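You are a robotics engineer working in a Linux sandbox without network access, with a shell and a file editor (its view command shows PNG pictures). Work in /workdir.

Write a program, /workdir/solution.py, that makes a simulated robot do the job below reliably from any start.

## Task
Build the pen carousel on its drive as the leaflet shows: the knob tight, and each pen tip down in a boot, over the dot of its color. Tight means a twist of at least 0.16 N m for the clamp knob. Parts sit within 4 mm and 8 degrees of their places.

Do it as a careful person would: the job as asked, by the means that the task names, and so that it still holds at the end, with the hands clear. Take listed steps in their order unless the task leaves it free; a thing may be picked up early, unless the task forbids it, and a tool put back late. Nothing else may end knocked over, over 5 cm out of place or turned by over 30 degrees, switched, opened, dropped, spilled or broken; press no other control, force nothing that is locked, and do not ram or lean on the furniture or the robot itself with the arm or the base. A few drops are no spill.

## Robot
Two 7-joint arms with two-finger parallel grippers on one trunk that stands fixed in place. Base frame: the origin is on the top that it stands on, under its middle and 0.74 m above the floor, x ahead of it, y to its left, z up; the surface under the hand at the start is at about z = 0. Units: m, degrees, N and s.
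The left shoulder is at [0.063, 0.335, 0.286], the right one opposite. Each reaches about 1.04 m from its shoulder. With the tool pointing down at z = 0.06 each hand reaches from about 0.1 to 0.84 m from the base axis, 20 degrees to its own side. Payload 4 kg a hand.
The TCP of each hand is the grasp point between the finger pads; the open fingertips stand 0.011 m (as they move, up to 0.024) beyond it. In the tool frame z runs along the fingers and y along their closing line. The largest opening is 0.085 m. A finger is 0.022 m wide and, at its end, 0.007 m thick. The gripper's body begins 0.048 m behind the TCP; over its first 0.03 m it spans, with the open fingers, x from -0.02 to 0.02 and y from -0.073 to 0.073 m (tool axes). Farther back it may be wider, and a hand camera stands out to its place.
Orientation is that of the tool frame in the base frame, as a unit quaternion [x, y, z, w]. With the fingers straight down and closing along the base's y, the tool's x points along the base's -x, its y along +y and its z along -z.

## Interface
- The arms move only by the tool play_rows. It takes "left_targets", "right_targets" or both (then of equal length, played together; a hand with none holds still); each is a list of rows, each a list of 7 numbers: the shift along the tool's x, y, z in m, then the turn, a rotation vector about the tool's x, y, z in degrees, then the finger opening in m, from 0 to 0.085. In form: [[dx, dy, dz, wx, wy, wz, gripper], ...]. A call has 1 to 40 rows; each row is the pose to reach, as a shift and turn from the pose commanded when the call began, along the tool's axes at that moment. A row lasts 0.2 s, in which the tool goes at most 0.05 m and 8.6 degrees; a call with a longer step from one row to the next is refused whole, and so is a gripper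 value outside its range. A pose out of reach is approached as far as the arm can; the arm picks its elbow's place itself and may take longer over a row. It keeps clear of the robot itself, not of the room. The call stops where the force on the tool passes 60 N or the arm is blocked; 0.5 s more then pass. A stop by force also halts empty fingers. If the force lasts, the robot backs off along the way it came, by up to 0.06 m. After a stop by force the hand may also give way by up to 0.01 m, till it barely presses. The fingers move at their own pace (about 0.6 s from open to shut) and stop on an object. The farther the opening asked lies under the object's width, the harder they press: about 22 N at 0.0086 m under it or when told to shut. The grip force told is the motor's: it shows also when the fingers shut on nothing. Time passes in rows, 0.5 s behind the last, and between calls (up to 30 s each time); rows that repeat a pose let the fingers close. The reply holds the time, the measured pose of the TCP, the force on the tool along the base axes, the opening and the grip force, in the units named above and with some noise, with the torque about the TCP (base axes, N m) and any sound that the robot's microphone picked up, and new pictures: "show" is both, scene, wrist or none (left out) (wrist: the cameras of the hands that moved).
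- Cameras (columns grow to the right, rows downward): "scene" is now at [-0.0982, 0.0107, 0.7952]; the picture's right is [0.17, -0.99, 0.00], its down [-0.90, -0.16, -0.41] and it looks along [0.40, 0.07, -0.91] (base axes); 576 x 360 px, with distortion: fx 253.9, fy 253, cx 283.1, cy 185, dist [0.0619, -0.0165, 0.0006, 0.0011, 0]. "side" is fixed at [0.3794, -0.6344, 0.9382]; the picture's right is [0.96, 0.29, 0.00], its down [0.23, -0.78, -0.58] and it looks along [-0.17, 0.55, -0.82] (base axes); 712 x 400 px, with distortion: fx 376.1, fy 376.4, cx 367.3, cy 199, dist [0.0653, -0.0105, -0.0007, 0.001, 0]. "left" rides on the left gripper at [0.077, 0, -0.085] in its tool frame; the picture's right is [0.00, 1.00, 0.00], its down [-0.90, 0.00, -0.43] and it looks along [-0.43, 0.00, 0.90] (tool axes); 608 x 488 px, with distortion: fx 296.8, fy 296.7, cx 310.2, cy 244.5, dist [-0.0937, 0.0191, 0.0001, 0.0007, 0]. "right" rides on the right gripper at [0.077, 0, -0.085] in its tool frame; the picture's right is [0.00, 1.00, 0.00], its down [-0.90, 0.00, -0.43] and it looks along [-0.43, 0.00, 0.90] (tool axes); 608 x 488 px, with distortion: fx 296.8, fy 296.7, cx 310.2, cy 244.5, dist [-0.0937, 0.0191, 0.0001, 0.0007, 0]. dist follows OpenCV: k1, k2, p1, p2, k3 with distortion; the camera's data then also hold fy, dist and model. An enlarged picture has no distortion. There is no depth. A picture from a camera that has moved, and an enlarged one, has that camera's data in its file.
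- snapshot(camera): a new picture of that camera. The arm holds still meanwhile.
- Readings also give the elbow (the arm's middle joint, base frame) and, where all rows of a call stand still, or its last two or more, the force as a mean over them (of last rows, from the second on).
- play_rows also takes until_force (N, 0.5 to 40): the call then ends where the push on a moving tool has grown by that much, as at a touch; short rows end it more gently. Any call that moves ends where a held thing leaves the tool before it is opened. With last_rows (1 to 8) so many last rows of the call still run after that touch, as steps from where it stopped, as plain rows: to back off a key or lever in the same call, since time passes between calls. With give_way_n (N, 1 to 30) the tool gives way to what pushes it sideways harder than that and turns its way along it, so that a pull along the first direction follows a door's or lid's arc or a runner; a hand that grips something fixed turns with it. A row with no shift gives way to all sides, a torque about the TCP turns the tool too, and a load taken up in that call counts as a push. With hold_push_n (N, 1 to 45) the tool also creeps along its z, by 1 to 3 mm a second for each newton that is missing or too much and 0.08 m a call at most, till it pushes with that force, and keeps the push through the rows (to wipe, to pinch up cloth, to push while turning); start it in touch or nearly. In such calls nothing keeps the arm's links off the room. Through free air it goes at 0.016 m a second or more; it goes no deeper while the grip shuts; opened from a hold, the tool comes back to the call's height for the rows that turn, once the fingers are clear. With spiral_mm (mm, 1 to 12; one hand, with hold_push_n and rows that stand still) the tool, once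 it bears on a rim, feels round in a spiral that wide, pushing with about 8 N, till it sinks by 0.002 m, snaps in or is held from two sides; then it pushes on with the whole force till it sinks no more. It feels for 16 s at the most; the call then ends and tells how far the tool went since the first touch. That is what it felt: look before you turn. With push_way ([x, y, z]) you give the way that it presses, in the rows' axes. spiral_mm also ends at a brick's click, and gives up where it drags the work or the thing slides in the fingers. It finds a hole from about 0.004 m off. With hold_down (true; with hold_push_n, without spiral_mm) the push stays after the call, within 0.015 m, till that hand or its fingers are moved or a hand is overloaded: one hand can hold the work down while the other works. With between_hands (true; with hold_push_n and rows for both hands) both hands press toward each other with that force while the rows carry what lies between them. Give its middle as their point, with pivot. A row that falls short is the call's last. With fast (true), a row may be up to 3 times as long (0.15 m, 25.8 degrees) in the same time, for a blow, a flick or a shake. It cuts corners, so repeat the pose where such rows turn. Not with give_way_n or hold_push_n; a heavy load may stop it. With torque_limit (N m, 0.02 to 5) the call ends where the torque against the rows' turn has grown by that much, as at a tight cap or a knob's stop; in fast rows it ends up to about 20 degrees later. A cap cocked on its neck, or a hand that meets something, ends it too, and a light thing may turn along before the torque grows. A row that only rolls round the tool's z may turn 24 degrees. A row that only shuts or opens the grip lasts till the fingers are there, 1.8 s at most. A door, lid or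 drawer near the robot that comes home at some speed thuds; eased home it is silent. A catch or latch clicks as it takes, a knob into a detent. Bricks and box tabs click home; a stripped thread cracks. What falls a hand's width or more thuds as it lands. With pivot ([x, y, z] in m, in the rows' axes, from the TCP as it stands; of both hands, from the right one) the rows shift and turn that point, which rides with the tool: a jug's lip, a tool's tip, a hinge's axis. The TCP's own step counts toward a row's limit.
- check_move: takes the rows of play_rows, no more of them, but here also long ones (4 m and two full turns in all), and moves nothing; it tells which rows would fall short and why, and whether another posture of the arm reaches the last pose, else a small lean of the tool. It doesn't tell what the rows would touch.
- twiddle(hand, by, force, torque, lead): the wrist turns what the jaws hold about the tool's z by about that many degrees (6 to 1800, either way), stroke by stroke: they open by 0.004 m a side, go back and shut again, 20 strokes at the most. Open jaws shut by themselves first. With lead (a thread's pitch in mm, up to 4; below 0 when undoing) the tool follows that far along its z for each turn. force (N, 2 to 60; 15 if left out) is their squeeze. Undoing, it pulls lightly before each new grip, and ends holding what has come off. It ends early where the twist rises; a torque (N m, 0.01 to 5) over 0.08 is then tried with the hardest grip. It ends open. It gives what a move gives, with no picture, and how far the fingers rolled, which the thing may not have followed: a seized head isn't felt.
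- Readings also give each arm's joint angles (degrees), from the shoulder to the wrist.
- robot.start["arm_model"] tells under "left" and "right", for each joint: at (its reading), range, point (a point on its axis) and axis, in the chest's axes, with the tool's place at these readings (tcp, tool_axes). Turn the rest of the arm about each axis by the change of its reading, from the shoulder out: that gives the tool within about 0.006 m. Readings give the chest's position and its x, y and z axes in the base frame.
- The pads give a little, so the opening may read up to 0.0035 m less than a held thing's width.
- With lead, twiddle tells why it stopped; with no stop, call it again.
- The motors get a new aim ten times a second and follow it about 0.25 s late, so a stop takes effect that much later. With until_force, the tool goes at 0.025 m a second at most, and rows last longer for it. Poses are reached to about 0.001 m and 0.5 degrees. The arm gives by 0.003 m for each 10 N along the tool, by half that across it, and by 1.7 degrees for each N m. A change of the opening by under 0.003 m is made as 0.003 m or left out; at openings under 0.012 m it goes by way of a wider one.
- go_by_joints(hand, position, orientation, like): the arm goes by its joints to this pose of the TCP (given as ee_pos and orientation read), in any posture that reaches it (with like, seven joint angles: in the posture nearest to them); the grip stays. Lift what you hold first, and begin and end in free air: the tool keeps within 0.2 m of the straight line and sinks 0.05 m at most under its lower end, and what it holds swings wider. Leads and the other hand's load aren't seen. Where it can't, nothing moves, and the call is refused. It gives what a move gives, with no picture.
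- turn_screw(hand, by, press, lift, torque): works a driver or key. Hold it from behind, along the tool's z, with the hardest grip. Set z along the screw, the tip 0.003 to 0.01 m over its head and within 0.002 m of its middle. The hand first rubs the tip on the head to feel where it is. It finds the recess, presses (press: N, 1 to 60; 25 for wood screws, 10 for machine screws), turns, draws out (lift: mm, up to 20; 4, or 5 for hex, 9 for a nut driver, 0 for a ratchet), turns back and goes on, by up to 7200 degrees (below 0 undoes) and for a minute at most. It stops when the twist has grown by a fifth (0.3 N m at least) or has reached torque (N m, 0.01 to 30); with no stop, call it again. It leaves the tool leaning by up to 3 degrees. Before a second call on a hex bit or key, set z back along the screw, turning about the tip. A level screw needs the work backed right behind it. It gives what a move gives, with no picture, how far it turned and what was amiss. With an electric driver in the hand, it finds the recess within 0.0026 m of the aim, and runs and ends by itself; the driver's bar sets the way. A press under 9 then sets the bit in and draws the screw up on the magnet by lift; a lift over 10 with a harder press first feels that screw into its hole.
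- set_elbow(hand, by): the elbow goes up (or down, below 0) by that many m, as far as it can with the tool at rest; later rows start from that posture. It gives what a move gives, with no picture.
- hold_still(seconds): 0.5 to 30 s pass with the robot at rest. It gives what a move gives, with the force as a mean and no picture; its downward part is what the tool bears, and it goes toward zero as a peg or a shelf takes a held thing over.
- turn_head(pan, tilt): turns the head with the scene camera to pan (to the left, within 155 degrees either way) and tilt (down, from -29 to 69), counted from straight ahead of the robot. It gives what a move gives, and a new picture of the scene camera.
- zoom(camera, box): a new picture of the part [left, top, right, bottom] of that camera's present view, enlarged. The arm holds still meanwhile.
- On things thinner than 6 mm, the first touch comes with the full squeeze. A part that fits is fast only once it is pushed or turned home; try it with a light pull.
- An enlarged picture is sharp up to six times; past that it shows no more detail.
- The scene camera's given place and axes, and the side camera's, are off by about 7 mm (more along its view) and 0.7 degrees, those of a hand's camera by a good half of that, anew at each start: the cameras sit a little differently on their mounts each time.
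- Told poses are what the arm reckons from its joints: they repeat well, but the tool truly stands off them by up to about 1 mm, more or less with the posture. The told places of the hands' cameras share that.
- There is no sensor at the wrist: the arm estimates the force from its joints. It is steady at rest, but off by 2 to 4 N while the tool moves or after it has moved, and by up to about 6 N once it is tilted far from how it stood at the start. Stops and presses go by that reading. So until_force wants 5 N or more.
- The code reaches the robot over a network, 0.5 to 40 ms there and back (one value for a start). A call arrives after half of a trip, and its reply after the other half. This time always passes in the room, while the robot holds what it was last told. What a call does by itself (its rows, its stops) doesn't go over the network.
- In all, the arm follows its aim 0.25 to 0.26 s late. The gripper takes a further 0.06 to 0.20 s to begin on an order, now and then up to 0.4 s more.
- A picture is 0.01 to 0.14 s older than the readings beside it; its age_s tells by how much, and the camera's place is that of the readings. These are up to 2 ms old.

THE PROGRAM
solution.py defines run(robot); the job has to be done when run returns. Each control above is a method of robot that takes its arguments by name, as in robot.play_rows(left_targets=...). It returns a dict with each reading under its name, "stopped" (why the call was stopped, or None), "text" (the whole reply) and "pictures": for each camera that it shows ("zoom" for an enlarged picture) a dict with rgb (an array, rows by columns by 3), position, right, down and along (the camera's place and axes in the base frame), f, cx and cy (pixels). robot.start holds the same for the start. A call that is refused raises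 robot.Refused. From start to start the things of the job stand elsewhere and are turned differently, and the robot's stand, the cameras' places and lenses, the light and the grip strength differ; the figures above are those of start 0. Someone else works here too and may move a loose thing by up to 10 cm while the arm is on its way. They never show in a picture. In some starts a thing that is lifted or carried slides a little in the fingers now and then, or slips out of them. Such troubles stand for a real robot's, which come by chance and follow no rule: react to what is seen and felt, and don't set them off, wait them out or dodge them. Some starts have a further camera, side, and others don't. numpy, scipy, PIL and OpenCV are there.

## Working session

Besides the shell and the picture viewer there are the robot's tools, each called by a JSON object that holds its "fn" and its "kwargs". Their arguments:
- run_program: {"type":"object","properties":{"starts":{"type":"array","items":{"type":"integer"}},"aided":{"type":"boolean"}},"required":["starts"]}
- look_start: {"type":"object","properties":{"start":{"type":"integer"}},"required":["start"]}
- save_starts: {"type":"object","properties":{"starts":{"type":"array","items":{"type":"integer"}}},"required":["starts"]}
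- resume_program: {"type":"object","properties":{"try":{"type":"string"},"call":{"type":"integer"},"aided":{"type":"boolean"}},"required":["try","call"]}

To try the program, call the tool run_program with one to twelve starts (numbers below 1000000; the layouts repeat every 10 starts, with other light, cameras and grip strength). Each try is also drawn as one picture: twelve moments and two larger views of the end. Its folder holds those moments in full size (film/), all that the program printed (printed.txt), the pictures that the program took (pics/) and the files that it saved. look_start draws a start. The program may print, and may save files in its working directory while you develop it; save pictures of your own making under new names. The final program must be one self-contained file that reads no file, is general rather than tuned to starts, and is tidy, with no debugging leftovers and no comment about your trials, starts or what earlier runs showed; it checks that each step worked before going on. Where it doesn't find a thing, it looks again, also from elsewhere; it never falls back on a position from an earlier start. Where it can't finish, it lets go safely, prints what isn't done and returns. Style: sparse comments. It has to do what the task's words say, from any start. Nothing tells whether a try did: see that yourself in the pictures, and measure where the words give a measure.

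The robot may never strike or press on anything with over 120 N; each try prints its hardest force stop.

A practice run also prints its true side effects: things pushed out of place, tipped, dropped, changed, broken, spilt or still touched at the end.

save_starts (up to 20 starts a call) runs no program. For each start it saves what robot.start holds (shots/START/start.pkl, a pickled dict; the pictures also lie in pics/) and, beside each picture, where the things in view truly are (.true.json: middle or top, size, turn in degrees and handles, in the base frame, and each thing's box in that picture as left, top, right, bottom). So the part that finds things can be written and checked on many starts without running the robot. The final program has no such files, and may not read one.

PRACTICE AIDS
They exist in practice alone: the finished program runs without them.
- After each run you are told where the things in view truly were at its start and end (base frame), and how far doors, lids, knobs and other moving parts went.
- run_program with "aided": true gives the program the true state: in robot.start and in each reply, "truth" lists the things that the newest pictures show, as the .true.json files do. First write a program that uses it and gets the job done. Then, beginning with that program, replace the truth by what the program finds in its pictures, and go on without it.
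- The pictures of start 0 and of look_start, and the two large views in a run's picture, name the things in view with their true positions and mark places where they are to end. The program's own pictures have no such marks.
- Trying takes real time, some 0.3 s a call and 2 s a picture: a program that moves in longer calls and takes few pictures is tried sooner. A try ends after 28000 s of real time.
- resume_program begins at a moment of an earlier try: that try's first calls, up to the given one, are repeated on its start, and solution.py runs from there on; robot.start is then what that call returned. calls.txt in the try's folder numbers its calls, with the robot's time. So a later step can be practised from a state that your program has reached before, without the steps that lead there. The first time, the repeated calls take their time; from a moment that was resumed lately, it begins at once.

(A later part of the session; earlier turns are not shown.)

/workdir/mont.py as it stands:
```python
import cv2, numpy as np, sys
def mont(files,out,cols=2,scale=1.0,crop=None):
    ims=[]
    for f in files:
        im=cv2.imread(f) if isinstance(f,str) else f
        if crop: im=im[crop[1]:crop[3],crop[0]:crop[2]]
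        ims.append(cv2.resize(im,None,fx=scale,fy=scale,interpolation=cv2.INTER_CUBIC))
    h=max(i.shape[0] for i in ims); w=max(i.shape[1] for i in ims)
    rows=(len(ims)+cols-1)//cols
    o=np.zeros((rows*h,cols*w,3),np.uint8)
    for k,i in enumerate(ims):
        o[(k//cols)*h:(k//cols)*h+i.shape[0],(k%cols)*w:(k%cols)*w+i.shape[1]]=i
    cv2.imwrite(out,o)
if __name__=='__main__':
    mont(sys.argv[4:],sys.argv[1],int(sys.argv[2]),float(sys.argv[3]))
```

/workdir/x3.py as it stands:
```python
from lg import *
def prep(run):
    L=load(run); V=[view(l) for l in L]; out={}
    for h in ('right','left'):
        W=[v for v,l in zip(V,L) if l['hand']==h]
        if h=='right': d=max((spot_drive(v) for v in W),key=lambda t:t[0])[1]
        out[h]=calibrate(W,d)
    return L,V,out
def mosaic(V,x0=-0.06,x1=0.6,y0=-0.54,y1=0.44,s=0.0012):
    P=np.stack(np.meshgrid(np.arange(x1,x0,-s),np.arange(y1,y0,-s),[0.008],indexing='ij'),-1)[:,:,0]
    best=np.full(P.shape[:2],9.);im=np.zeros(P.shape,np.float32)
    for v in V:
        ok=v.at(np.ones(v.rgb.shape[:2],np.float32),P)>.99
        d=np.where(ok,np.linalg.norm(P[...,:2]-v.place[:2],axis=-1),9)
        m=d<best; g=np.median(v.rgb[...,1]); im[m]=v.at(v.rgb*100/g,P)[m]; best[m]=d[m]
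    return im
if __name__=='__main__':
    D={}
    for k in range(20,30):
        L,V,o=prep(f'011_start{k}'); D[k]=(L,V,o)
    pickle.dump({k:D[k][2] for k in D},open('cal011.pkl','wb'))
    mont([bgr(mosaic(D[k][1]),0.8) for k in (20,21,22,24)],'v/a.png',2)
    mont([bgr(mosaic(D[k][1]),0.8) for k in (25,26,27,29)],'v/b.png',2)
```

```bash
cd /workdir && cat src/d_parts.py
```

```text
SOCKETS = 42 * heading(45 * np.arange(8))[:, :2]
# A part is made of frusta (x, y, low, low radius, high, high radius) in mm, from the middle of its bottom.
SHAPES = {name: np.array(frusta) / 1000 for name, frusta in {
    "wheel": [(0, 0, 0, 55, 4, 55), (0, 0, 4, 14, 24, 14)] + [(x, y, 4, 10.5, 12, 10.5) for x, y in SOCKETS],
    "boot": [(0, 0, 0, 8, 19, 8)],
    "sleeve": [(0, 0, 0, 12.5, 17, 12.5)],
    "guide": [(0, 0, 0, 33, 4, 33), (0, 0, 4, 14, 20, 14)] + [(x, y, 0, 11, 5, 11) for x, y in SOCKETS],
    "knob": [(0, 0, 0, 7.5, 10, 7.5), (0, 0, 10, 14.6, 24, 14.6)],
    "pen": [(0, 0, 0, 0.6, 12.5, 3), (0, 0, 12.5, 3, 17.5, 6), (0, 0, 17.5, 6, 34.5, 6), (0, 0, 34.5, 8.5, 37.5, 8.5),
            (0, 0, 37.5, 6, 55, 6)]}.items()}
# Further sharp rims (x, y, height, radius) in mm.
RIMS = {"boot": [(0, 0, 17.5, 5)], "sleeve": [(0, 0, 17, 8.9)], "guide": [(x, y, 5, 7.3) for x, y in SOCKETS]}
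ROUND = heading(np.arange(0, 360, 7.5))


def lying(way):
    """Axes of a part whose top points along a bearing."""
    return rot("z", way) @ rot("y", 90)


class Part:
    def __init__(self, kind, p, axes, score=1.0):
        self.kind, self.p, self.axes, self.score = kind, np.array(p, float), axes, score
        self.shape = SHAPES[kind]
        self.height = self.shape[:, 4].max()
        self.colour, self.support, self.fitted = None, 0.0, False

    def along(self, distance):
        return self.p + distance * self.axes[:, 2]

    @property
    def middle(self):
        return self.along(self.height / 2)

    @property
    def upright(self):
        return self.axes[2, 2] > 0.9

    def place(self, points):
        return self.p + points @ self.axes.T

    def solids(self):
        """The two rims of each frustum."""
        return [self.place(np.vstack([[x, y, low] + r * ROUND, [x, y, high] + s * ROUND]))
                for x, y, low, r, high, s in self.shape]

    def blocks(self):
        flat = math.hypot(*self.axes[:2, 2])
        prisms = []
        for x, y, low, r, high, s in self.shape:
            a, b = self.place(np.array([[x, y, low], [x, y, high]]))
            radius = max(r, s) if flat < 0.7 else (r + s) / 2
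            top = max(a[2], b[2]) + radius * flat
            half, rounding = (apart(a, b) / 2, radius * (flat > 0.7)), radius * (flat <= 0.7)
            prisms.append(block((a + b) / 2, top, rounding, half, bearing(b - a)))
        return prisms

    def balls(self):
        balls = [(x, y, z, max(r, s)) for x, y, low, r, high, s in self.shape if r < 0.03
                 for z in np.linspace(low, high, 5)[1::2]]
        return np.column_stack([self.place(np.array(balls)[:, :3]), np.array(balls)[:, 3]])

    def core(self):
        """Points well inside the part."""
        return self.place(np.array([[x, y, z] + 0.6 * min(r, s) * way for x, y, low, r, high, s in self.shape
                                    for z in np.linspace(low, high, 5)[1::2] for way in ROUND[::12]]))

    def overlaps(self, other):
        return apart(self.middle, other.middle) < 0.11 and any(
            (outside(prism, b.core()) <= 0).any() for a, b in ((self, other), (other, self)) for prism in a.blocks())

    def moved(self, p, axes):
        """The part carried along with a frame."""
        part = Part(self.kind, p + axes @ self.p, axes @ self.axes, self.score)
        part.colour = self.colour
        return part


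def ring(radius, near, far, count=16, centre=(0, 0)):
    """Template points (x, y, height on the near side, height on the far side) in mm."""
    return [(centre[0] + x, centre[1] + y, near, far) for x, y, _ in radius * heading(np.arange(count) * 360 / count)]


def strip(xs, ys, z):
    return [(x, y, z, z) for x in xs for y in ys]


# Kind, its points of one colour, those round them, turns to try, and its tint.
TEMPLATES = [
    ("wheel", ring(50, 2, 4) + ring(28, 4, 4, 8), ring(61, 0, 4, 24), [0], (-0.1, 0.4, 1, 0)),
    ("guide", ring(28, 4, 4) + [p for c in SOCKETS for p in ring(8.7, 5, 5, 4, c)], ring(57, 0, 5, 24) + ring(42, 2, 2, 8),
     np.arange(0, 45, 5), (0, 0, 0, 1)),
    ("pen", strip(np.linspace(-11, 25, 10), (-3.5, 0, 3.5), 8.5) + strip([8.5], (-6.5, 6.5), 8.5),
     strip((-15, -9, -3, 2, 15, 20, 25), (-9.5, 9.5), 8.5) + strip((-24, -19, 31, 33), (-4, 0, 4), 8.5),
     np.arange(0, 360, 12), None),
    ("knob", ring(12, 11, 24) + ring(6, 24, 24, 6), ring(18.5, 6, 24), [0], (-0.1, 0.4, 1, 0)),
    ("sleeve", ring(10.7, 17, 17), ring(15.5, 0, 17) + ring(5, 17, 17, 8), [0], (0, 0, 0.3, 1)),
    ("boot", ring(6.3, 3, 19, 8) + ring(6.7, 19, 19, 8), ring(11, 0, 19), [0], (1, -0.12, 0, 0))]


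def template_points(view, centres, points, turn):
    points = np.array(points) / 1000
    offsets = points[:, :2] @ rot("z", turn)[:2, :2].T
    far = (centres[:, :2] - view.place[:2]) @ offsets.T > 0
    return centres[:, None] + np.dstack([np.broadcast_to(offsets, far.shape + (2,)), np.where(far, points[:, 3], points[:, 2])])


def match(view, seen, centres, kind, inner, outer, turn, tint):
    """How well the template fits at each centre: one colour within, and others, mostly mat, round it."""
    pixels = [view.pixel(template_points(view, centres, points, turn)) for points in (inner, outer)]
    shown = [sample(seen, where) for where in pixels]
    tints = [sample(view.tint, where) for where in pixels]
    own = unit((tints[0] * shown[0][..., None]).sum(1))
    within, around = [(np.clip(np.einsum("ijk,ik->ij", t, own), 0, 1) * s).sum(1) / (s.sum(1) + 1e-6)
                      for t, s in zip(tints, shown)]
    on_mat = (sample(view.mat, pixels[1]) * shown[1]).sum(1) / (shown[1].sum(1) + 1e-6)
    score = within - around - 0.4 * (1 - shown[0].mean(1)) - 0.15 * (1 - shown[1].mean(1)) - np.maximum(0.45 - on_mat, 0) * 2
    if kind == "pen":
        tip = view.pixel(template_points(view, centres, strip((-23, -20.5, -18), [0], 7), turn))
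        metal = np.maximum(1 - sample(view.mat, tip), 0.6 * (1 - sample(seen, tip)))
        return score - 0.25 * (1 - metal.mean(1))
    return score - 2 * np.maximum(0.8 - own @ unit(np.array(tint)), 0)


def detect(view, seen, prisms):
    """Possible parts on the mat, outside these blocks."""
    step = 0.0015
    points = patch(view.ground(np.array(view.rgb.shape[1::-1]) / 2, 0), min(0.28, 150 / view.focal), step)
    free = np.all([outside(prism, points) > 0.002 for prism in prisms], 0)
    solid = view.at((1 - view.mat) * seen, points + 0.008 * UP)
    bulk = ndimage.uniform_filter(solid, 31)
    near = ndimage.binary_closing(solid > 0.5, iterations=7) & (bulk < 0.85)
    lattice = np.indices(solid.shape)
    found = []
    for kind, inner, outer, turns, tint in TEMPLATES:
        if len(SHAPES[kind]) > 8:
            cells = np.argwhere(free & (bulk > 0.75) & (ndimage.uniform_filter(solid, 85) < 0.85) & (lattice % 2 == 0).all(0))
        else:
            cells = np.argwhere(free & near & ((lattice.sum(0) % 2 == 0) | (len(turns) == 1)))
        if not len(cells):
            continue
        centres = points[tuple(cells.T)]
        scores = np.array([match(view, seen, centres, kind, inner, outer, turn, tint) for turn in turns])
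        best = scores.max(0)
        while best.max() > 0.55:
            i = best.argmax()
            turn = turns[scores[:, i].argmax()]
            if kind == "pen":
                found.append(Part(kind, centres[i] + 0.0085 * UP - 0.0275 * heading(turn), lying(turn), best[i]))
            else:
                found.append(Part(kind, centres[i], rot("z", turn), best[i]))
            best[np.linalg.norm(centres - centres[i], axis=1) < 1.3 * SHAPES[kind][:, 3].max()] = 0
    return found


def edges(view, part):
    """Points and directions of the part's edges that it doesn't hide itself."""
    eye = part.axes.T @ (view.place - part.p)
    points, ways, owners = [], [], []

    def add(places, directions, owner):
        points.append(places)
        ways.append(np.broadcast_to(directions, places.shape))
        owners.extend([owner] * len(places))

    def add_rim(x, y, z, radius, owner):
        angles = np.linspace(0, 360, int(min(radius, 0.03) * 4000) + 4, endpoint=False)
        add([x, y, z] + radius * heading(angles), heading(angles + 90), owner)

    for i, (x, y, low, r, high, s) in enumerate(part.shape):
        add_rim(x, y, low, r, i)
        add_rim(x, y, high, s, i)
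        toward = eye - [x, y, low]
        spread = math.degrees(math.acos(np.clip((r + (s - r) / (high - low) * toward[2]) / math.hypot(*toward[:2]), -1, 1)))
        for way in heading(bearing(toward) + np.array([-spread, spread])) if spread > 45 else []:
            a, b = [x, y, low] + r * way, [x, y, high] + s * way
            add(np.linspace(a, b, int((high - low) / 0.0012) + 2)[1:-1], unit(b - a), i)
    for x, y, z, radius in np.reshape(RIMS.get(part.kind, []), (-1, 4)) / 1000 if eye[2] > abs(eye[0]) + abs(eye[1]) else []:
        add_rim(x, y, z, radius, -1)
    for angle in (0, 90, 180, 270) if len(part.shape) > 8 else []:
        side = heading(angle + 90)
        add(part.height * UP + 0.00615 * heading(angle) + np.linspace(-0.005, 0.005, 9)[:, None] * side, side, -1)
    points, ways, owners = np.vstack(points), np.vstack(ways), np.array(owners)
    rays = points[:, None] + unit(eye - points)[:, None] * np.array([0, 0.5, 1, 2, 4, 7, 11, 16, 22, 30])[:, None] / 1000
    hidden = np.zeros(len(points), bool)
    for i, (x, y, low, r, high, s) in enumerate(part.shape):
        z = rays[..., 2]
        radius = r + (s - r) * np.clip((z - low) / (high - low), 0, 1)
        depth = np.minimum(radius - np.hypot(rays[..., 0] - x, rays[..., 1] - y), np.minimum(z - low, high - z))
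        hidden |= (owners >= 0) & ((depth > 0.0001).any(1) | ((depth[:, 0] > -0.0001) & (owners != i)))
    return part.place(points[~hidden]), ways[~hidden] @ part.axes.T


def edge_profiles(view, seen, points, ways, reach):
    """The points that show, their normals in the picture, and the edge strength at steps along these."""
    pixels = view.pixel(points)
    tangents = unit(view.pixel(points + 1e-4 * ways) - pixels)
    shown = sample(seen, pixels[None])[0] > 0.99
    points, pixels, tangents = points[shown], pixels[shown], tangents[shown]
    normals = tangents[:, ::-1] * [1, -1]
    steps = np.linspace(-1, 1, 33) * reach
    if len(points) < 12:
        return points, normals, steps, None
    lines = pixels[:, None] + normals[:, None] * steps[:, None]
    slope = sum(sample(view.soft, lines + (normals + k * tangents)[:, None])
                - sample(view.soft, lines + (k * tangents - normals)[:, None]) for k in (-1.5, 0, 1.5))
    return points, normals, steps, np.linalg.norm(slope, axis=-1) / (3 * view.grain) * (sample(seen, lines) > 0.99)


def fit_edges(view, seen, model, shifts, turns, pivot, reaches=(0.004, 0.002, 0.001, 0.0007)):
    """The shift and turn that lay a model's edges on those of the picture, and the share of them that agree."""
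    p, axes, support = np.zeros(3), np.eye(3), 0.0
    scale = view.focal / view.depth(pivot)
    for reach in reaches:
        reach = max(reach * scale, 3)
        points, normals, steps, strength = edge_profiles(view, seen, *model(p, axes), reach)
        if strength is None:
            return p, axes, 0.0
        centre = p + axes @ pivot
        motions = [np.broadcast_to(v, points.shape) for v in shifts] + [np.cross(w, points - centre) for w in turns]
        slopes = np.array([((view.pixel(points + 1e-4 * m) - view.pixel(points)) * normals).sum(1) for m in motions]).T / 1e-4
        peaks = (strength >= ndimage.maximum_filter1d(strength, 3, axis=1)) * strength ** 2 / (strength ** 2 + 16)
        peaks[:, [0, -1]] = 0
        x = np.zeros(len(motions))
        for width in reach * np.array([0.7, 0.5, 0.35, 0.25, 0.2, 0.2]):
            weights = peaks * np.exp(-0.5 * ((steps - (slopes @ x)[:, None]) / max(width, 0.8)) ** 2)
            weights /= weights.sum(1, keepdims=True) + 0.1
            stiff = np.diag([0.01] * len(shifts) + [2e-5] * len(turns)) * scale ** 2
            x = np.linalg.solve(slopes.T * weights.sum(1) @ slopes + stiff, slopes.T @ weights @ steps)
        turn = Rotation.from_rotvec(x[len(shifts):] @ np.reshape(turns, (-1, 3))).as_matrix()
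        p, axes = centre + x[:len(shifts)] @ np.array(shifts) + turn @ (p - centre), turn @ axes
        near = np.abs(steps - (slopes @ x)[:, None]) < max(0.0005 * scale, 1.1)
        support = float((peaks * near).max(1).mean())
    return p, axes, support


def fit_part(view, seen, part, shifts, turns, pivot, **options):
    p, axes, support = fit_edges(view, seen, lambda *pose: edges(view, part.moved(*pose)), shifts, turns, pivot, **options)
    part = part.moved(p, axes)
    part.support = support
    return part


def turned_to_fit(view, seen, part):
    """A wheel or guide turned so that its sockets and its square hole lie on those in the picture."""
    def strength(angle):
        points, ways = edges(view, Part(part.kind, part.p, part.axes @ rot("z", angle)))
        off_axis = np.abs(np.linalg.norm(np.cross(points - part.p, part.axes[:, 2]), axis=1) - 0.042) < 0.0112
        profiles = edge_profiles(view, seen, points[off_axis], ways[off_axis], 1.5)[3]
        return 0 if profiles is None else np.minimum(profiles.max(1), 6).mean()

    angle = max(np.arange(0, 45, 1.5), key=strength)
    round_hole = [part.place(part.height * UP + 0.0072 * heading(angle + a + np.arange(0, 360, 90))) for a in (0, 45)]
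    flats, corners = [view.at(view.rgb, points[None]).mean() for points in round_hole]
    return Part(part.kind, part.p, part.axes @ rot("z", angle + 45 * (flats < corners)), part.score)


def refine(view, seen, part):
    """A part that rests on something level, fitted to its edges."""
    level = np.eye(3)[:2]
    if not part.upright:
        tips = [unit(np.cross(UP, part.axes[:, 2]))] if part.kind == "pen" else []
        return fit_part(view, seen, part, level, [UP] + tips, part.along(part.height * 0.655))
    if len(part.shape) < 8:
        return fit_part(view, seen, part, level, [], part.middle)
    part = turned_to_fit(view, seen, fit_part(view, seen, part, level, [], part.middle, reaches=(0.004, 0.002)))
    return fit_part(view, seen, part, level, [UP], part.middle, reaches=(0.002, 0.001, 0.0007))


def body_colour(view, seen, pen):
    points = pen.along(np.linspace(0.019, 0.052, 24)[:, None])[:, None] + np.outer([-0.003, 0, 0.003], pen.axes[:, 1])
    shown = view.at(seen, points) > 0.99
    return np.median(view.at(view.relative, points)[shown], 0) if shown.any() else np.ones(3)


def pick_out(candidates):
    """The best candidates that don't overlap; a large part outweighs the small ones that it explains."""
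    bonus = {"wheel": 0.3, "guide": 0.3, "pen": 0.12, "knob": 0.1}
    parts = []
    for part in sorted(candidates, key=lambda c: -c.score - bonus.get(c.kind, 0)):
        if not any(part.overlaps(other) for other in parts):
            parts.append(part)
    return parts
```

```bash
cd /workdir && cat src/e_arm.py src/f_survey.py devlog.py t2.py
```

```text
class Trouble(Exception):
    """A step that didn't work and has to be tried anew."""


class Arm:
    def __init__(self, robot, name, room):
        self.robot, self.name, self.room = robot, name, room
        self.kinematics = Kinematics(robot.start["arm_model"][name], np.array(robot.start["chest position"]))
        self.shoulder = self.kinematics.shoulder
        self.side = np.sign(self.shoulder[1])
        self.other = self.drive = self.load = None
        self.mount = np.zeros(6)
        self.read(robot.start)
        self.aim = self.p, self.axes
        self.opening = min(self.width, 0.085)

    def read(self, reply):
        self.p = np.array(reply[self.name + "_ee_pos"], float)
        self.axes = Rotation.from_quat(reply[self.name + "_orientation"]).as_matrix()
        self.q = np.array(reply[self.name + "_joint angles"], float)
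        self.width = reply[self.name + "_width"]
        self.force = np.array(reply[self.name + "_ft_force"], float)
        self.stopped = reply.get("stopped")
        if self.stopped:
            self.aim = self.p, self.axes
        return reply

    def link_balls(self, q):
        """The forearm's balls, then the upper arm's."""
        elbow, wrist, _, _ = self.kinematics.forward(q)
        points = [wrist + t * (elbow - wrist) for t in (0, 0.25, 0.5, 0.75, 1)]
        points += [elbow + t * (self.shoulder - elbow) for t in (0.25, 0.5, 0.75)]
        radii = np.broadcast_to([0.065, 0.055, 0.055, 0.055, 0.07, 0.06, 0.06, 0.06], wrist.shape[:-1] + (8,))
        return np.concatenate([np.stack(points, -2), radii[..., None]], -1)

    def arm_gaps(self, q):
        """Distance of the links and the gripper's body from the room and from the other arm."""
        other = self.other
        rest = np.vstack([other.link_balls(other.q), posed(hand_balls(0.085)[::-1][:13], other.p, other.axes),
                          [np.append(other.p, 0.06)]])
        _, _, p, axes = self.kinematics.forward(q)
        links = self.link_balls(q)
        balls = np.concatenate([links, posed(np.vstack([hand_balls(0.04)[-7:], [0, 0, -0.03, 0.07]]), p, axes)], -2)
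        between = np.linalg.norm(balls[..., None, :3] - rest[:, :3], axis=-1) - balls[..., 3:] - rest[:, 3]
        return np.concatenate([self.room.gaps(links[..., :6, :]), between.min(-1) - 0.01, links[..., :1, 2] - 0.09], -1)

    def posture(self, p, axes):
        """For each path (poses along the last axis) the best joint angles, and a merit that is below 0 if none will do."""
        swivels = np.array([0.0, -20, 20, -40, 40, -60, 60]).reshape((-1,) + (1,) * (p.ndim - 1))
        q, room = self.kinematics.inverse(p + 0 * swivels[..., None], axes, swivels)
        ease = np.minimum((room - [8, 6, 8, 1, 8, 5, 10]).min(-1), np.minimum(np.abs(q[..., 5]) - 14, q[..., 3] - 25))
        ease = np.where(np.abs(np.diff(q, axis=-2, prepend=q[..., :1, :])).max(-1) < 60, ease, -1).min(-1)
        merit = np.minimum(ease / 20, 1)
        able = merit > 0
        merit[able] = np.minimum(merit[able], self.arm_gaps(q[able]).min((-1, -2)) / 0.03)
        merit = np.where(merit > 0, merit * (1 - np.abs(swivels[..., 0]) / 200), -1)
        best = merit.argmax(0)[None]
        return np.take_along_axis(q, best[..., None, None], 0)[0], merit.max(0)

    def passable(self, start, end):
        """Whether turning all joints evenly from start to end is free, and tame enough for go_by_joints."""
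        q = np.linspace(start, end, int(np.abs(end - start).max() / 3) + 8)
        _, _, p, axes = self.kinematics.forward(q)
        way = p[-1] - p[0]
        along = np.clip((p - p[0]) @ way / (way @ way + 1e-9), 0, 1)
        if np.linalg.norm(p - p[0] - along[:, None] * way, axis=1).max() > 0.17:
            return False
        if p[:, 2].min() < min(p[0, 2], p[-1, 2]) - 0.035:
            return False
        balls = hand_balls(max(self.width, self.opening))
        balls = posed(balls if self.load is None else np.vstack([balls, self.load.balls()]), p, axes)
        gaps = np.hstack([np.minimum(self.room.gaps(balls), balls[..., 2] - balls[..., 3]), self.arm_gaps(q)])
        at_ends = np.minimum(gaps[0], gaps[-1])
        return bool((gaps >= np.minimum(at_ends - 0.15 * np.abs(at_ends) - 0.001, 0.025)).all())

    def waypoints(self, goal):
        """Postures over both ends, between them, and in the open in front of the shoulder."""
        _, _, ends, frames = self.kinematics.forward(np.array([self.q, goal]))
        turn = Rotation.from_matrix(frames[0].T @ frames[1]).as_rotvec()
        poses = [(ends[0] + t * (ends[1] - ends[0]) + rise * UP, frames[0] @ Rotation.from_rotvec(t * turn).as_matrix())
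                 for t in (0, 0.25, 0.5, 0.75, 1) for rise in (0.06, 0.15)]
        poses += [(at_height(self.shoulder, 0.3) + 0.33 * heading(way), tool_axes(way + spin))
                  for way in self.side * np.array([-60, -30, 0]) for spin in range(-150, 151, 50)]
        p, axes = np.array([p for p, _ in poses]), np.array([axes for _, axes in poses])
        q, merit = self.posture(p[:, None], axes[:, None])
        free = self.room.gaps(posed(hand_balls(0.085), p, axes)).min(-1) > 0.02
        return list(q[(merit > 0) & free, 0])

    def travel(self, p, axes, goal):
        """Goes by the joints to a pose with the posture goal, over waypoints where needed."""
        nodes = np.array([self.q, goal] + self.waypoints(goal))
        cost = np.abs(nodes[:, None] - nodes).max(-1) + 25
        here, checked = 0, set()
        while here != 1:
            route = [here]
            following = dijkstra(cost, indices=1, directed=False, return_predecessors=True)[1]
            while route[-1] != 1:
                route.append(following[route[-1]])
                if route[-1] < 0:
                    raise Trouble("the %s arm has no free way" % self.name)
            legs = [leg for leg in zip(route, route[1:]) if leg not in checked]
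            barred = next((leg for leg in legs if not self.passable(*nodes[list(leg)])), None)
            checked.update(legs[:legs.index(barred)] if barred else legs)
            if not barred:
                pose = (p, axes) if route[1] == 1 else self.kinematics.forward(nodes[route[1]])[2:]
                if self.swing(*pose, nodes[route[1]]):
                    here = route[1]
                    continue
                barred = here, route[1]
            cost[barred] = cost[barred[::-1]] = 0

    def swing(self, p, axes, like):
        self.aim, before = (p, axes), self.aim
        try:
            self.read(self.robot.go_by_joints(hand=self.name, position=p.tolist(), like=like.tolist(),
                                              orientation=Rotation.from_matrix(axes).as_quat().tolist()))
        except self.robot.Refused:
            self.aim = before
            return False
        if self.stopped:
            raise Trouble(self.stopped)
        return True

    def go_to(self, poses):
        """Travels to the handiest of these poses; False if none can be reached."""
        p, axes = np.array([p for p, _ in poses]), np.array([axes for _, axes in poses])
        q, merit = self.posture(p[:, None], axes[:, None])
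        free = (merit > 0) & (self.room.gaps(posed(hand_balls(self.opening), p, axes)).min(-1) > 0.01)
        best = np.argmax(np.where(free, merit - np.abs(q[:, 0] - self.q).max(-1) / 300, -9))
        if free[best]:
            self.travel(p[best], axes[best], q[best, 0])
        return bool(free[best])

    def move(self, p, axes=None, step=0.045, opening=None, **options):
        """A straight move; returns why it stopped, or None."""
        start, frame = self.aim
        axes = frame if axes is None else axes
        self.opening = self.opening if opening is None else opening
        whole = np.r_[frame.T @ (p - start), Rotation.from_matrix(frame.T @ axes).as_rotvec(degrees=True)]
        count = math.ceil(max(np.linalg.norm(whole[:3]) / step, np.linalg.norm(whole[3:]) / 8, 1))
        rows = [[*(whole * k).tolist(), float(self.opening)] for k in np.linspace(0, 1, min(count, 40) + 1)[1:]]
        self.aim = np.array(p), axes
        self.read(self.robot.play_rows(**{self.name + "_targets": rows}, **options))
        return self.stopped

    def grip(self, opening):
        return self.move(self.aim[0], opening=opening)

    def zoom(self, box):
        picture = self.robot.zoom(camera=self.name, box=[int(round(v)) for v in box])["pictures"]["zoom"]
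        return View(picture, self.mount, posed(hand_balls(self.width), self.p, self.axes))

    def look(self, target, radius):
        """An enlarged picture of a ball of that radius."""
        lens = self.robot.start["pictures"][self.name]
        size = np.array(lens["rgb"].shape[1::-1])
        sight = LENS_AXES @ (self.axes.T @ (target - self.p) - LENS) - self.mount[:3]
        ahead = max(sight[2], 0.03)
        middle = np.array([lens["cx"], lens["cy"]]) + lens["f"] * sight[:2] / ahead
        half = size / size[1] * np.clip(lens["f"] * radius / ahead, size[1] / 12, size[1] / 2)
        middle = np.clip(middle, half, size - half)
        return self.zoom([*(middle - half), *(middle + half)])


RACK_TOP, RACK_HALF = 0.034, (0.0897, 0.0422)


def find_rack(views):
    """The wooden rack as a block, or None."""
    points = GRID + RACK_TOP * UP
    shown = sum(view.at(np.ones_like(view.wood), points) for view in views)
    wood = (sum(view.at(view.wood, points) for view in views) / np.maximum(shown, 1)).astype(np.float32)
    offsets, best = patch(0, 0.12, CELL), (0.5, None)
    for yaw in range(0, 180, 5):
        beyond = outside(block((0, 0), 0, 0, RACK_HALF, yaw), offsets)
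        inner, outer = beyond <= 0, (beyond > 0.004) & (beyond < 0.02)
        score = cv2.filter2D(wood, -1, (inner / inner.sum() - 2 * outer / outer.sum()).astype(np.float32))
        if score.max() > best[0]:
            best = score.max(), (points[np.unravel_index(score.argmax(), score.shape)], rot("z", yaw))
    if best[1] is None:
        return None
    centre, frame = best[1]
    corners = np.array([[1, 1, 0], [-1, 1, 0], [-1, -1, 0], [1, -1, 0], [1, 1, 0]]) * [*RACK_HALF, 0] @ frame.T + centre
    border = np.vstack([np.linspace(a, b, 42)[1:-1] for a, b in zip(corners, corners[1:])])
    ways = np.repeat(unit(np.diff(corners, axis=0)), 40, 0)
    view = min(views, key=lambda v: np.abs(v.pixel(border) - np.array(v.rgb.shape[1::-1]) / 2).max() + 1000 * apart(v.place, centre))
    p, axes, _ = fit_edges(view, view.unhidden([]), lambda p, axes: (p + border @ axes.T, ways @ axes.T), np.eye(3)[:2], [UP],
                           centre, (0.006, 0.004, 0.002))
    return block(p + axes @ centre, RACK_TOP, 0, RACK_HALF, bearing((axes @ frame)[:, 0]))


def tabs(centre, way, reach):
    """The low tabs, with their screws, that hold a fixture down."""
    places = [at_height(centre, 0) + side * reach * heading(way) for side in (-1, 1)]
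    return [b for p in places for b in (block(p, 0.003, 0, (0.011, 0.011), way), block(p, 0.006, 0.0045))]


class Lookout:
    """Keeps the room's account up to date from the hands' cameras."""

    def __init__(self, robot):
        self.robot, self.room = robot, Room()
        self.arms = left, right = [Arm(robot, name, self.room) for name in ("left", "right")]
        left.other, right.other = right, left
        self.room.posts = [block(arm.shoulder, 0.33, 0.048) for arm in self.arms] + [block((0, 0), 0.9, 0.05)]
        self.drive = None

    def park(self, arm):
        place = np.array([0.36, 0.33 if arm.side > 0 else -0.45, 0.4])
        if np.linalg.norm(arm.p - place) > 0.01 and not arm.go_to([(place, tool_axes(0))]):
            raise Trouble("the %s arm can't get out of the way" % arm.name)

    def sweep(self, arm, shift=0.0):
        """Pictures of the arm's half of the table."""
        views = []
        for turn, y in enumerate((0.32, 0.08) if arm.side > 0 else (-0.42, -0.15)):
            for x, tilt in ((0.43, 0), (0.29, 0), (0.17, 10))[::1 - 2 * turn]:
                if arm.go_to([(np.array([x + shift, y - shift * arm.side, 0.34]), tool_axes(0, tilt))]):
                    views.append(arm.zoom([124, 0, 484, 290]))
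        return views

    def learn_drive(self, arm, views):
        """Finds the drive as this arm reckons it, with its camera's mount and colours."""
        score, rough = max((spot_drive(view) for view in views), key=lambda spot: spot[0])
        if score < 0.35 and self.drive is None:
            raise Trouble("the drive isn't in sight")
        rough = rough if score >= 0.35 else self.drive
        self.room.to_unknown = np.maximum(self.room.to_unknown, 0.21 - np.linalg.norm(GRID[..., :2] - rough[:2], axis=-1))
        self.room.fixtures.append(block(rough, 0.105, 0.02))
        close = []
        for spin, z in ((-100, 0.16), (0, 0.19), (100, 0.17)):
            frames = [tool_axes(bearing(rough[:3] - arm.shoulder) + (spin + more) * arm.side) for more in (-10, 10)]
            if arm.go_to([(at_height(rough, z) - 0.03 * axes[:, 0], axes) for axes in frames]):
                close.append(arm.look(rough[:3], 0.1))
        self.room.fixtures.pop()
        self.calibrate(arm, views, close, rough)

    def calibrate(self, arm, views, close, rough):
        arm.drive, arm.mount, dots, error = calibrate(views + close, rough)
        print("cal", arm.name, arm.drive, arm.mount, len(dots), round(error, 2))  # DEV
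        if len(dots) < 18 or error > 0.6 or len({dot[0] for dot in dots}) < 8:
            raise Trouble("the drive's dots don't show well")
        arm.palette = Palette(views, dots)
        for view in views:
            arm.palette.read(view)
        self.drive = arm.drive

    def map_room(self, views):
        """Enters the fixtures, the parts and the free ground."""
        room, drive = self.room, self.drive
        room.fixtures = [block(drive, DRIVE_TOP, 0.005, (0.0735, 0.0735), drive[3]), block(drive, 0.102, 0.009)]
        room.fixtures += tabs(drive, drive[3] + 90, 0.0895)
        rack = find_rack(views)
        if rack:
            room.fixtures += [rack] + tabs(rack, rack[2], 0.1005)
        self.count_parts(views)
        free = sum(view.at(view.mat, GRID) > 0.6 for view in views) > 0
        for prism in room.blocks():
            free |= outside(prism, GRID) < 0.02
        free = ndimage.binary_opening(free, iterations=2)
        room.wall = max(0.5, float(np.median(np.where(free, GRID[..., 1], 0).max(1)[100:150])) - 0.02)
        free |= GRID[..., 0] < 0.12
        labels, _ = ndimage.label(~free)
        free |= np.bincount(labels.ravel())[labels] * CELL ** 2 < 0.003
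        room.to_unknown, room.unknown_top = ndimage.distance_transform_edt(free) * CELL, 0.3

    def clear_of_things(self, view):
        """Where the picture can show a part that lies on the mat."""
        solids = [np.vstack([rim(b, 0), rim(b, 0.2)]) for b in self.room.posts]
        solids += [rim(b, b[6]) for b in self.room.fixtures]
        return view.unhidden(solids + [s for part in self.room.parts if part.fitted for s in part.solids()])

    def candidates(self, view):
        seen = self.clear_of_things(view)
        found = detect(view, seen, self.room.posts + [b for b in self.room.fixtures if b[6] > 0.02])
        parts = [refine(view, seen, part) for part in found if part.score > 0.62]
        for part in parts:
            part.score = (part.score + part.support) / 2 + 0.01 * math.log(view.focal / view.depth(part.p) / 1000)
            if part.kind == "pen":
                part.colour = body_colour(view, seen, part)
        return parts

    def count_parts(self, views):
        self.room.parts = pick_out([part for view in views for part in self.candidates(view)])


# ---- development only
import pickle, time as _time
np.set_printoptions(precision=4, suppress=True, linewidth=200)
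LOG = []
class Spy:
    def __init__(s, robot):
        s.r = robot; s.Refused = robot.Refused; s.start = dict(robot.start); s.n = 0; s.t = s.start.get('clock', 0); s.last = s.start
        if 'arm_model' not in s.start or 'left' not in s.start.get('pictures', {}) or 'right' not in s.start.get('pictures', {}):
            z = pickle.load(open('/workdir/shots/0/start.pkl', 'rb'))
            s.start['arm_model'] = z['arm_model']; s.start['pictures'] = z['pictures']
        s.f = open('trace.txt', 'w'); s.truth = s.start.get('truth')
    def say(s, *a):
        print(*a, file=s.f); s.f.flush()
    def __getattr__(s, name):
        def call(**kw):
            try: o = getattr(s.r, name)(**kw)
            except s.Refused as e:
                s.say('   REFUSED', name, {k: np.round(v, 3) for k, v in kw.items() if k in ('position', 'like')}, e); raise
            s.n += 1
            h = kw.get('hand') or kw.get('camera') or ('left' if 'left_targets' in kw else 'right')
            if o.get('truth'): s.truth = o['truth']
            if name in ('zoom', 'snapshot'):
                pic = dict(o['pictures'].get('zoom') or o['pictures'][h])
                pic['rgb'] = cv2.imencode('.png', pic['rgb'])[1]
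                LOG.append(dict(n=s.n, hand=h, pic=pic, truth=o.get('truth'), read={k[len(h) + 1:]: v for k, v in s.last.items() if k.startswith(h)}))
                s.say(s.n, name, h[0], kw.get('box'), '#', len(LOG) - 1)
            else:
                s.last = o; dt = o['clock'] - s.t; s.t = o['clock']
                opt = {k: v for k, v in kw.items() if k not in ('hand', 'left_targets', 'right_targets', 'position', 'orientation', 'like')}
                rows = kw.get(h + '_targets')
                s.say(s.n, name[:4], h[0], '%.0f+%.1f' % (s.t, dt), np.array(o[h + '_ee_pos']), 'q', np.round(o[h + '_joint angles']).astype(int), 'F', o[h + '_ft_force'], 'w', o[h + '_width'], o[h + '_finger_force'],
                      (len(rows), np.round(np.array(rows[-1])[[0, 1, 2, 6]] * 1000, 1).tolist()) if rows else '', opt or '', o['stopped'] or '',
                      *[l for l in o['text'].split('\n') if l and not l.startswith(('clock', 'left_', 'right_', 'chest', 'head', 'stopped')) and 'joints allow' not in l])
            return o
        return call
def dump(): pickle.dump(LOG, open('log.pkl', 'wb'))
def run(robot):
    robot = Spy(robot); job = Lookout(robot)
    try:
        for arm in job.arms: job.park(arm)
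        for arm in job.arms[::-1]:
            job.learn_drive(arm, job.sweep(arm)); job.park(arm)
    finally: dump()
```

```bash
cd /workdir && ls && cat lg.py sim.py x7.py && ls runs && cat runs/012_start30/trace.txt | cut -c1-220 | head -50
```

```text
base.py
cal011.pkl
cal1.py
cal5.npy
dev.py
devlog.py
k0.py
lg.py
m1.py
meas.py
mont.py
pics
runs
shots
sim.py
solution.py
src
start0
t1.py
t2.py
v
x1.py
x2.py
x3.py
x4.py
x5.py
x6.py
x7.py
x8.py
import pickle,glob,time,sys
from mont import mont
exec(''.join(open(f).read() for f in sorted(glob.glob('/workdir/src/*.py'))))
np.set_printoptions(precision=4,suppress=True,linewidth=200)
def load(run):
    L=pickle.load(open(f'/workdir/runs/{run}/log.pkl','rb'))
    for l in L: l['pic']['rgb']=cv2.imdecode(l['pic']['rgb'],1)
    return L
def view(l,mount=np.zeros(6)):
    r=l['read']; ax=Rotation.from_quat(r['orientation']).as_matrix()
    return View(l['pic'],mount,posed(hand_balls(min(r['width'],.085)),np.array(r['ee_pos']),ax))
def bgr(x,g=1.0): 
    x=x['pic']['rgb'] if isinstance(x,dict) else x.rgb if hasattr(x,'rgb') else x
    return np.ascontiguousarray((255*(np.clip(x,0,255)/255.)**g).astype(np.uint8)[:,:,::-1])
# kinematic stand-in for the robot, to test planning offline
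import pickle, numpy as np
from scipy.spatial.transform import Rotation
class Fake:
    class Refused(Exception): pass
    def __init__(s,k):
        s.start=pickle.load(open(f'/workdir/shots/{k}/start.pkl','rb')); s.o=dict(s.start); s.n=0
    def go_by_joints(s,hand,position,orientation,like):
        o=s.o=dict(s.o); o['clock']+=np.abs(np.array(like)-o[hand+'_joint angles']).max()/20+.5
        o[hand+'_ee_pos']=position; o[hand+'_orientation']=orientation; o[hand+'_joint angles']=like; s.n+=1
        return o
from lg import *
from sim import Fake
from x3 import mosaic
def world(run,k):
    L=load(run); job=Lookout(Fake(k%10)); V=[]
    for arm in job.arms[::-1]:
        W=[view(l) for l in L[:18] if l['hand']==arm.name]
        rough=max(map(spot_drive,W[:6]),key=lambda t:t[0]); rough=rough[1] if rough[0]>.35 else job.drive
        job.calibrate(arm,W[:6],W[6:],rough); V+=W[:6]
    job.map_room(V)
    return L,V,job
def picture(job,V):
    im=bgr(mosaic(V,x0=-.1),.8); px=lambda s:(np.c_[.44-s[:,1],.6-s[:,0]]/.0012).astype(np.int32)
    for p in job.room.parts:
        for s in p.solids(): cv2.polylines(im,[cv2.convexHull(px(s))],True,(0,255,255))
        cv2.putText(im,'%s %.2f'%(p.kind[:2],p.score),(int((.44-p.p[1])/.0012)+12,int((.6-p.p[0])/.0012)),0,.4,(255,255,255))
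    for b in job.room.fixtures+job.room.posts: cv2.polylines(im,[cv2.convexHull(px(rim(b,0)))],True,(255,0,255))
    for u in px(GRID[job.room.to_unknown==0][::3]): cv2.circle(im,tuple(u.tolist()),1,(0,0,255),-1)
    return im
if __name__=='__main__':
    ims=[]
    for k in map(int,sys.argv[1:]):
        t=time.time(); L,V,job=world(f'012_start{k}',k); P=job.room.parts
        print(k,round(time.time()-t),round(job.room.wall,2),np.array(job.room.fixtures[6][:3]),{n:' '.join('%.2f/%.1f'%(p.score,p.support) for p in P if p.kind==n) for n in SHAPES})
        ims.append(picture(job,V))
    mont(ims[:4],'v/a.png',2)
002_start1
003_start3
004_start3
005_start3
006_start3
007_start3
008_start3
009_start3
010_start3
011_start20
011_start21
011_start22
011_start23
011_start24
011_start25
011_start26
011_start27
011_start28
011_start29
012_start30
012_start31
012_start32
012_start35
012_start36
012_start37
012_start39
1 go_b l 5+5.4 [0.39   0.3297 0.3001] q [  4   4   4 104   0  72 -50] F [-2.4, 0.5, 0.9] w 0.0851 0.0   
2 go_b l 9+3.2 [0.3598 0.3303 0.3998] q [ 4 -2  4 92  0 90  0] F [0.1, 1.1, -1.3] w 0.0851 0.1   
3 go_b r 15+6.3 [ 0.3595 -0.4505  0.4   ] q [-13   1  10  89   0  90  23] F [1.6, 1.7, -0.8] w 0.0851 0.0   
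4 go_b r 16+1.2 [ 0.4303 -0.4199  0.3395] q [-13  10   0  89   0  81  13] F [-0.2, 0.3, -0.5] w 0.0851 0.1   
5 zoom r [124, 0, 484, 290] # 0
6 go_b r 18+1.6 [ 0.29   -0.4201  0.3403] q [-18  -9   4 108   0  80  21] F [1.3, 1.1, 0.3] w 0.0851 0.1   
7 zoom r [124, 0, 484, 290] # 1
8 go_b r 19+1.3 [ 0.1692 -0.4197  0.3397] q [-27 -18   1 115   5  91  28] F [1.7, 0.0, 0.6] w 0.0851 0.0   
9 zoom r [124, 0, 484, 290] # 2
10 go_b r 24+4.5 [ 0.1699 -0.15    0.3396] q [ 45  -9  -2 109  -8  86 -46] F [0.3, -1.0, 0.3] w 0.0851 0.1   
11 zoom r [124, 0, 484, 290] # 3
12 go_b r 25+1.2 [ 0.2905 -0.1505  0.3403] q [ 40  -2   2 102   0  80 -37] F [-0.9, 1.0, 1.1] w 0.0851 0.0   
13 zoom r [124, 0, 484, 290] # 4
14 go_b r 26+1.8 [ 0.4303 -0.15    0.3397] q [ 26  14   1  84   0  82 -26] F [-0.8, 0.1, 0.7] w 0.0851 0.1   
15 zoom r [124, 0, 484, 290] # 5
16 go_b r 34+7.7 [0.3466 0.0116 0.1602] q [50 28  0 99  0 53 94] F [1.0, 0.0, 0.6] w 0.0851 0.1   
17 zoom r [141, 37, 481, 310] # 6
18 go_b r 39+4.9 [0.3087 0.0022 0.1903] q [ 54  22   2 103  -1  56  12] F [1.8, 1.7, -1.0] w 0.0851 0.1   
19 zoom r [159, 44, 462, 287] # 7
20 go_b r 45+6.0 [0.2974 0.0468 0.17  ] q [ 58  27   1  99   0  55 -93] F [0.9, 0.3, 0.6] w 0.0851 0.0   
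21 zoom r [146, 39, 473, 302] # 8
22 go_b r 52+7.1 [ 0.3598 -0.4502  0.4005] q [-12   1  10  88   0  91  22] F [1.0, 0.8, -0.6] w 0.0851 0.0   
23 go_b l 53+1.2 [0.43   0.32   0.3395] q [ 4  8  3 91  0 80 -1] F [-0.8, 1.5, 1.4] w 0.0851 0.1   
24 zoom l [124, 0, 484, 290] # 9
25 go_b l 55+1.6 [0.2894 0.3198 0.3407] q [  4 -11   2 110   0  81  -3] F [1.0, 0.4, 0.7] w 0.0851 0.1   
26 zoom l [124, 0, 484, 290] # 10
27 go_b l 56+1.4 [0.1692 0.3205 0.3397] q [  4 -21   1 117   0  94  -4] F [-0.5, 0.5, 0.2] w 0.0851 0.0   
28 zoom l [124, 0, 484, 290] # 11
29 go_b l 60+3.4 [0.1697 0.0794 0.34  ] q [ 51  -1  -6 102  -8  84 -55] F [-0.8, 1.7, -0.4] w 0.0851 0.1   
30 zoom l [124, 0, 484, 290] # 12
31 go_b l 61+1.4 [0.2907 0.08   0.3398] q [ 46   4  -2  96   0  80 -47] F [-1.2, 0.5, -1.0] w 0.0851 0.1   
32 zoom l [124, 0, 484, 290] # 13
33 go_b l 63+1.6 [0.4305 0.0803 0.3399] q [ 34  19   0  77   0  84 -34] F [-1.7, 0.3, -1.4] w 0.0851 0.1   
34 zoom l [124, 0, 484, 290] # 14
35 go_b l 71+7.9 [0.3419 0.0433 0.16  ] q [ 45  23   0 108   0  50  94] F [-0.4, 0.8, 2.0] w 0.0851 0.1   
36 zoom l [139, 37, 480, 310] # 15
37 go_b l 76+5.0 [0.3039 0.0498 0.1899] q [ 49  17   1 110   0  53  11] F [-1.9, 0.6, -0.2] w 0.0851 0.1   
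38 zoom l [158, 44, 461, 288] # 16
39 go_b l 82+6.0 [0.2962 0.0041 0.1702] q [ 55  22   1 107   0  51 -94] F [-0.4, 0.9, 0.7] w 0.0851 0.0   
40 zoom l [146, 39, 473, 302] # 17
41 go_b l 88+6.0 [0.3597 0.3303 0.4   ] q [ 9 -2  9 92  0 90  0] F [-0.1, -0.5, -0.4] w 0.0851 0.1   
```

View /workdir/start0/pics/000_scene.png

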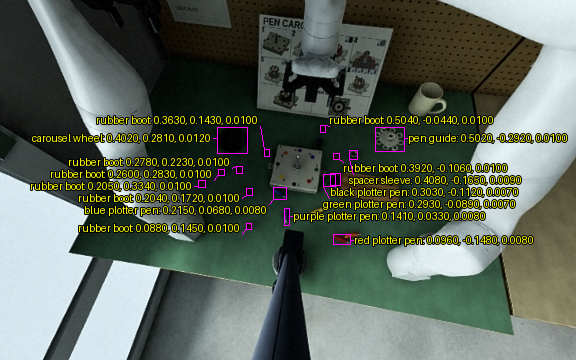

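```bash
cd /workdir && time python x7.py 30 31 37 39 2>&1 | grep -v '^cal'; cat x3.py mont.py; cat shots/0/pics/000_scene.true.json | head -c 1800
```

```text
30 14 0.63 [ 0.2768 -0.2206 89.9831] {'wheel': '0.92/0.8', 'boot': '0.98/1.0 0.97/0.9 0.97/1.0 0.96/0.9 0.96/0.9 0.96/0.9 0.96/0.9 0.91/0.8', 'sleeve': '0.93/0.9', 'guide': '0.84/0.7', 'knob': '0.89/0.8', 'pen': '0.91/0.8 0.89/0.8 0.86/0.8 0.85/0.8 0.85/0.8 0.82/0.8 0.79/0.6 0.72/0.8 0.65/0.6 0.55/0.5'}
31 14 0.62 [ 0.2254 -0.2195 89.985 ] {'wheel': '0.88/0.8', 'boot': '0.97/0.9 0.95/0.9 0.94/0.9 0.94/0.9 0.93/0.9 0.92/0.9 0.87/0.7 0.84/0.7', 'sleeve': '0.90/0.8', 'guide': '0.82/0.6', 'knob': '0.77/0.7', 'pen': '0.96/0.9 0.88/0.8 0.87/0.8 0.86/0.9 0.84/0.8 0.84/0.9 0.76/0.8 0.64/0.5 0.58/0.5 0.54/0.4'}
37 14 0.54 [ 0.2242 -0.3204 90.0156] {'wheel': '0.92/0.8', 'boot': '0.99/1.0 0.98/1.0 0.98/1.0 0.97/0.9 0.94/0.9 0.93/0.9 0.93/0.9 0.92/0.9', 'sleeve': '0.95/0.9', 'guide': '0.85/0.7', 'knob': '0.92/0.8', 'pen': '0.95/0.9 0.94/0.9 0.92/0.9 0.91/0.9 0.87/0.7 0.86/0.7 0.84/0.8 0.77/0.7 0.56/0.4 0.54/0.5'}
39 15 0.58 [ 0.2761 -0.2706 90.1895] {'wheel': '0.86/0.7', 'boot': '0.99/1.0 0.99/1.0 0.98/1.0 0.97/0.9 0.95/0.9 0.94/0.9 0.94/0.9 0.93/0.9', 'sleeve': '0.92/0.8', 'guide': '0.82/0.6', 'knob': '0.90/0.8', 'pen': '0.95/0.9 0.93/0.9 0.92/0.8 0.89/0.8 0.88/0.8 0.87/0.9 0.87/0.8 0.80/0.8 0.62/0.5 0.56/0.4 0.54/0.4 0.50/0.3'}
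from lg import *
def prep(run):
    L=load(run); V=[view(l) for l in L]; out={}
    for h in ('right','left'):
        W=[v for v,l in zip(V,L) if l['hand']==h]
        if h=='right': d=max((spot_drive(v) for v in W),key=lambda t:t[0])[1]
        out[h]=calibrate(W,d)
    return L,V,out
def mosaic(V,x0=-0.06,x1=0.6,y0=-0.54,y1=0.44,s=0.0012):
    P=np.stack(np.meshgrid(np.arange(x1,x0,-s),np.arange(y1,y0,-s),[0.008],indexing='ij'),-1)[:,:,0]
    best=np.full(P.shape[:2],9.);im=np.zeros(P.shape,np.float32)
    for v in V:
        ok=v.at(np.ones(v.rgb.shape[:2],np.float32),P)>.99
        d=np.where(ok,np.linalg.norm(P[...,:2]-v.place[:2],axis=-1),9)
        m=d<best; g=np.median(v.rgb[...,1]); im[m]=v.at(v.rgb*100/g,P)[m]; best[m]=d[m]
    return im
if __name__=='__main__':
    D={}
    for k in range(20,30):
        L,V,o=prep(f'011_start{k}'); D[k]=(L,V,o)
    pickle.dump({k:D[k][2] for k in D},open('cal011.pkl','wb'))
    mont([bgr(mosaic(D[k][1]),0.8) for k in (20,21,22,24)],'v/a.png',2)
    mont([bgr(mosaic(D[k][1]),0.8) for k in (25,26,27,29)],'v/b.png',2)
import cv2, numpy as np, sys
def mont(files,out,cols=2,scale=1.0,crop=None):
    ims=[]
    for f in files:
        im=cv2.imread(f) if isinstance(f,str) else f
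        if crop: im=im[crop[1]:crop[3],crop[0]:crop[2]]
        ims.append(cv2.resize(im,None,fx=scale,fy=scale,interpolation=cv2.INTER_CUBIC))
    h=max(i.shape[0] for i in ims); w=max(i.shape[1] for i in ims)
    rows=(len(ims)+cols-1)//cols
    o=np.zeros((rows*h,cols*w,3),np.uint8)
    for k,i in enumerate(ims):
        o[(k//cols)*h:(k//cols)*h+i.shape[0],(k%cols)*w:(k%cols)*w+i.shape[1]]=i
    cv2.imwrite(out,o)
if __name__=='__main__':
    mont(sys.argv[4:],sys.argv[1],int(sys.argv[2]),float(sys.argv[3]))
{"time_s": 0.0, "things": [{"name": "carousel wheel", "centre": [0.402, 0.281, 0.012], "size": [0.11, 0.11, 0.024], "yaw": -96.0, "tilt": 0, "foot_top_z": [0.0, 0.024], "box": [217, 127, 247, 153]}, {"name": "rubber boot", "centre": [0.392, -0.106, 0.01], "size": [0.016, 0.016, 0.019], "yaw": -179.0, "tilt": 0, "foot_top_z": [0.0, 0.019], "box": [333, 153, 339, 159]}, {"name": "rubber boot", "centre": [0.278, 0.223, 0.01], "size": [0.016, 0.016, 0.019], "yaw": 129.0, "tilt": 0, "foot_top_z": [0.0, 0.019], "box": [236, 166, 242, 173]}, {"name": "rubber boot", "centre": [0.204, 0.172, 0.01], "size": [0.016, 0.016, 0.019], "yaw": 59.0, "tilt": 0, "foot_top_z": [0.0, 0.019], "box": [246, 188, 252, 195]}, {"name": "rubber boot", "centre": [0.088, 0.145, 0.01], "size": [0.016, 0.016, 0.019], "yaw": 167.0, "tilt": 0, "foot_top_z": [0.0, 0.019], "box": [246, 223, 251, 229]}, {"name": "rubber boot", "centre": [0.504, -0.044, 0.01], "size": [0.016, 0.016, 0.019], "yaw": -12.0, "tilt": 0, "foot_top_z": [0.0, 0.019], "box": [320, 125, 325, 132]}, {"name": "rubber boot", "centre": [0.363, 0.143, 0.01], "size": [0.016, 0.016, 0.019], "yaw": -75.0, "tilt": 0, "foot_top_z": [0.0, 0.019], "box": [264, 149, 269, 156]}, {"name": "rubber boot", "centre": [0.26, 0.283, 0.01], "size":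 [0.016, 0.016, 0.019], "yaw": -19.0, "tilt": 0, "foot_top_z": [0.0, 0.019], "box": [218, 169, 224, 175]}, {"name": "rubber boot", "centre": [0.205, 0.334, 0.01], "size": [0.016, 0.016, 0.019], "yaw": 7.0, "tilt": 0, "foot_top_z": [0.0, 0.019], "box": [198, 180, 205, 187]}, {"name": "spacer sleeve", "centre": [0.408, -0.165, 0.009], "size": [0.025, 0.025, 0.017], "yaw": -179.0, "tilt": 0, "foot_top_z": [0.0, 0.017], "box": [349, 150, 357, 159]}, {"name": "pen guide", "centre": [0.502, -0.292, 0.01], "size": [0.1
real	1m0.030s
user	1m2.245s
sys	0m1.409s
```

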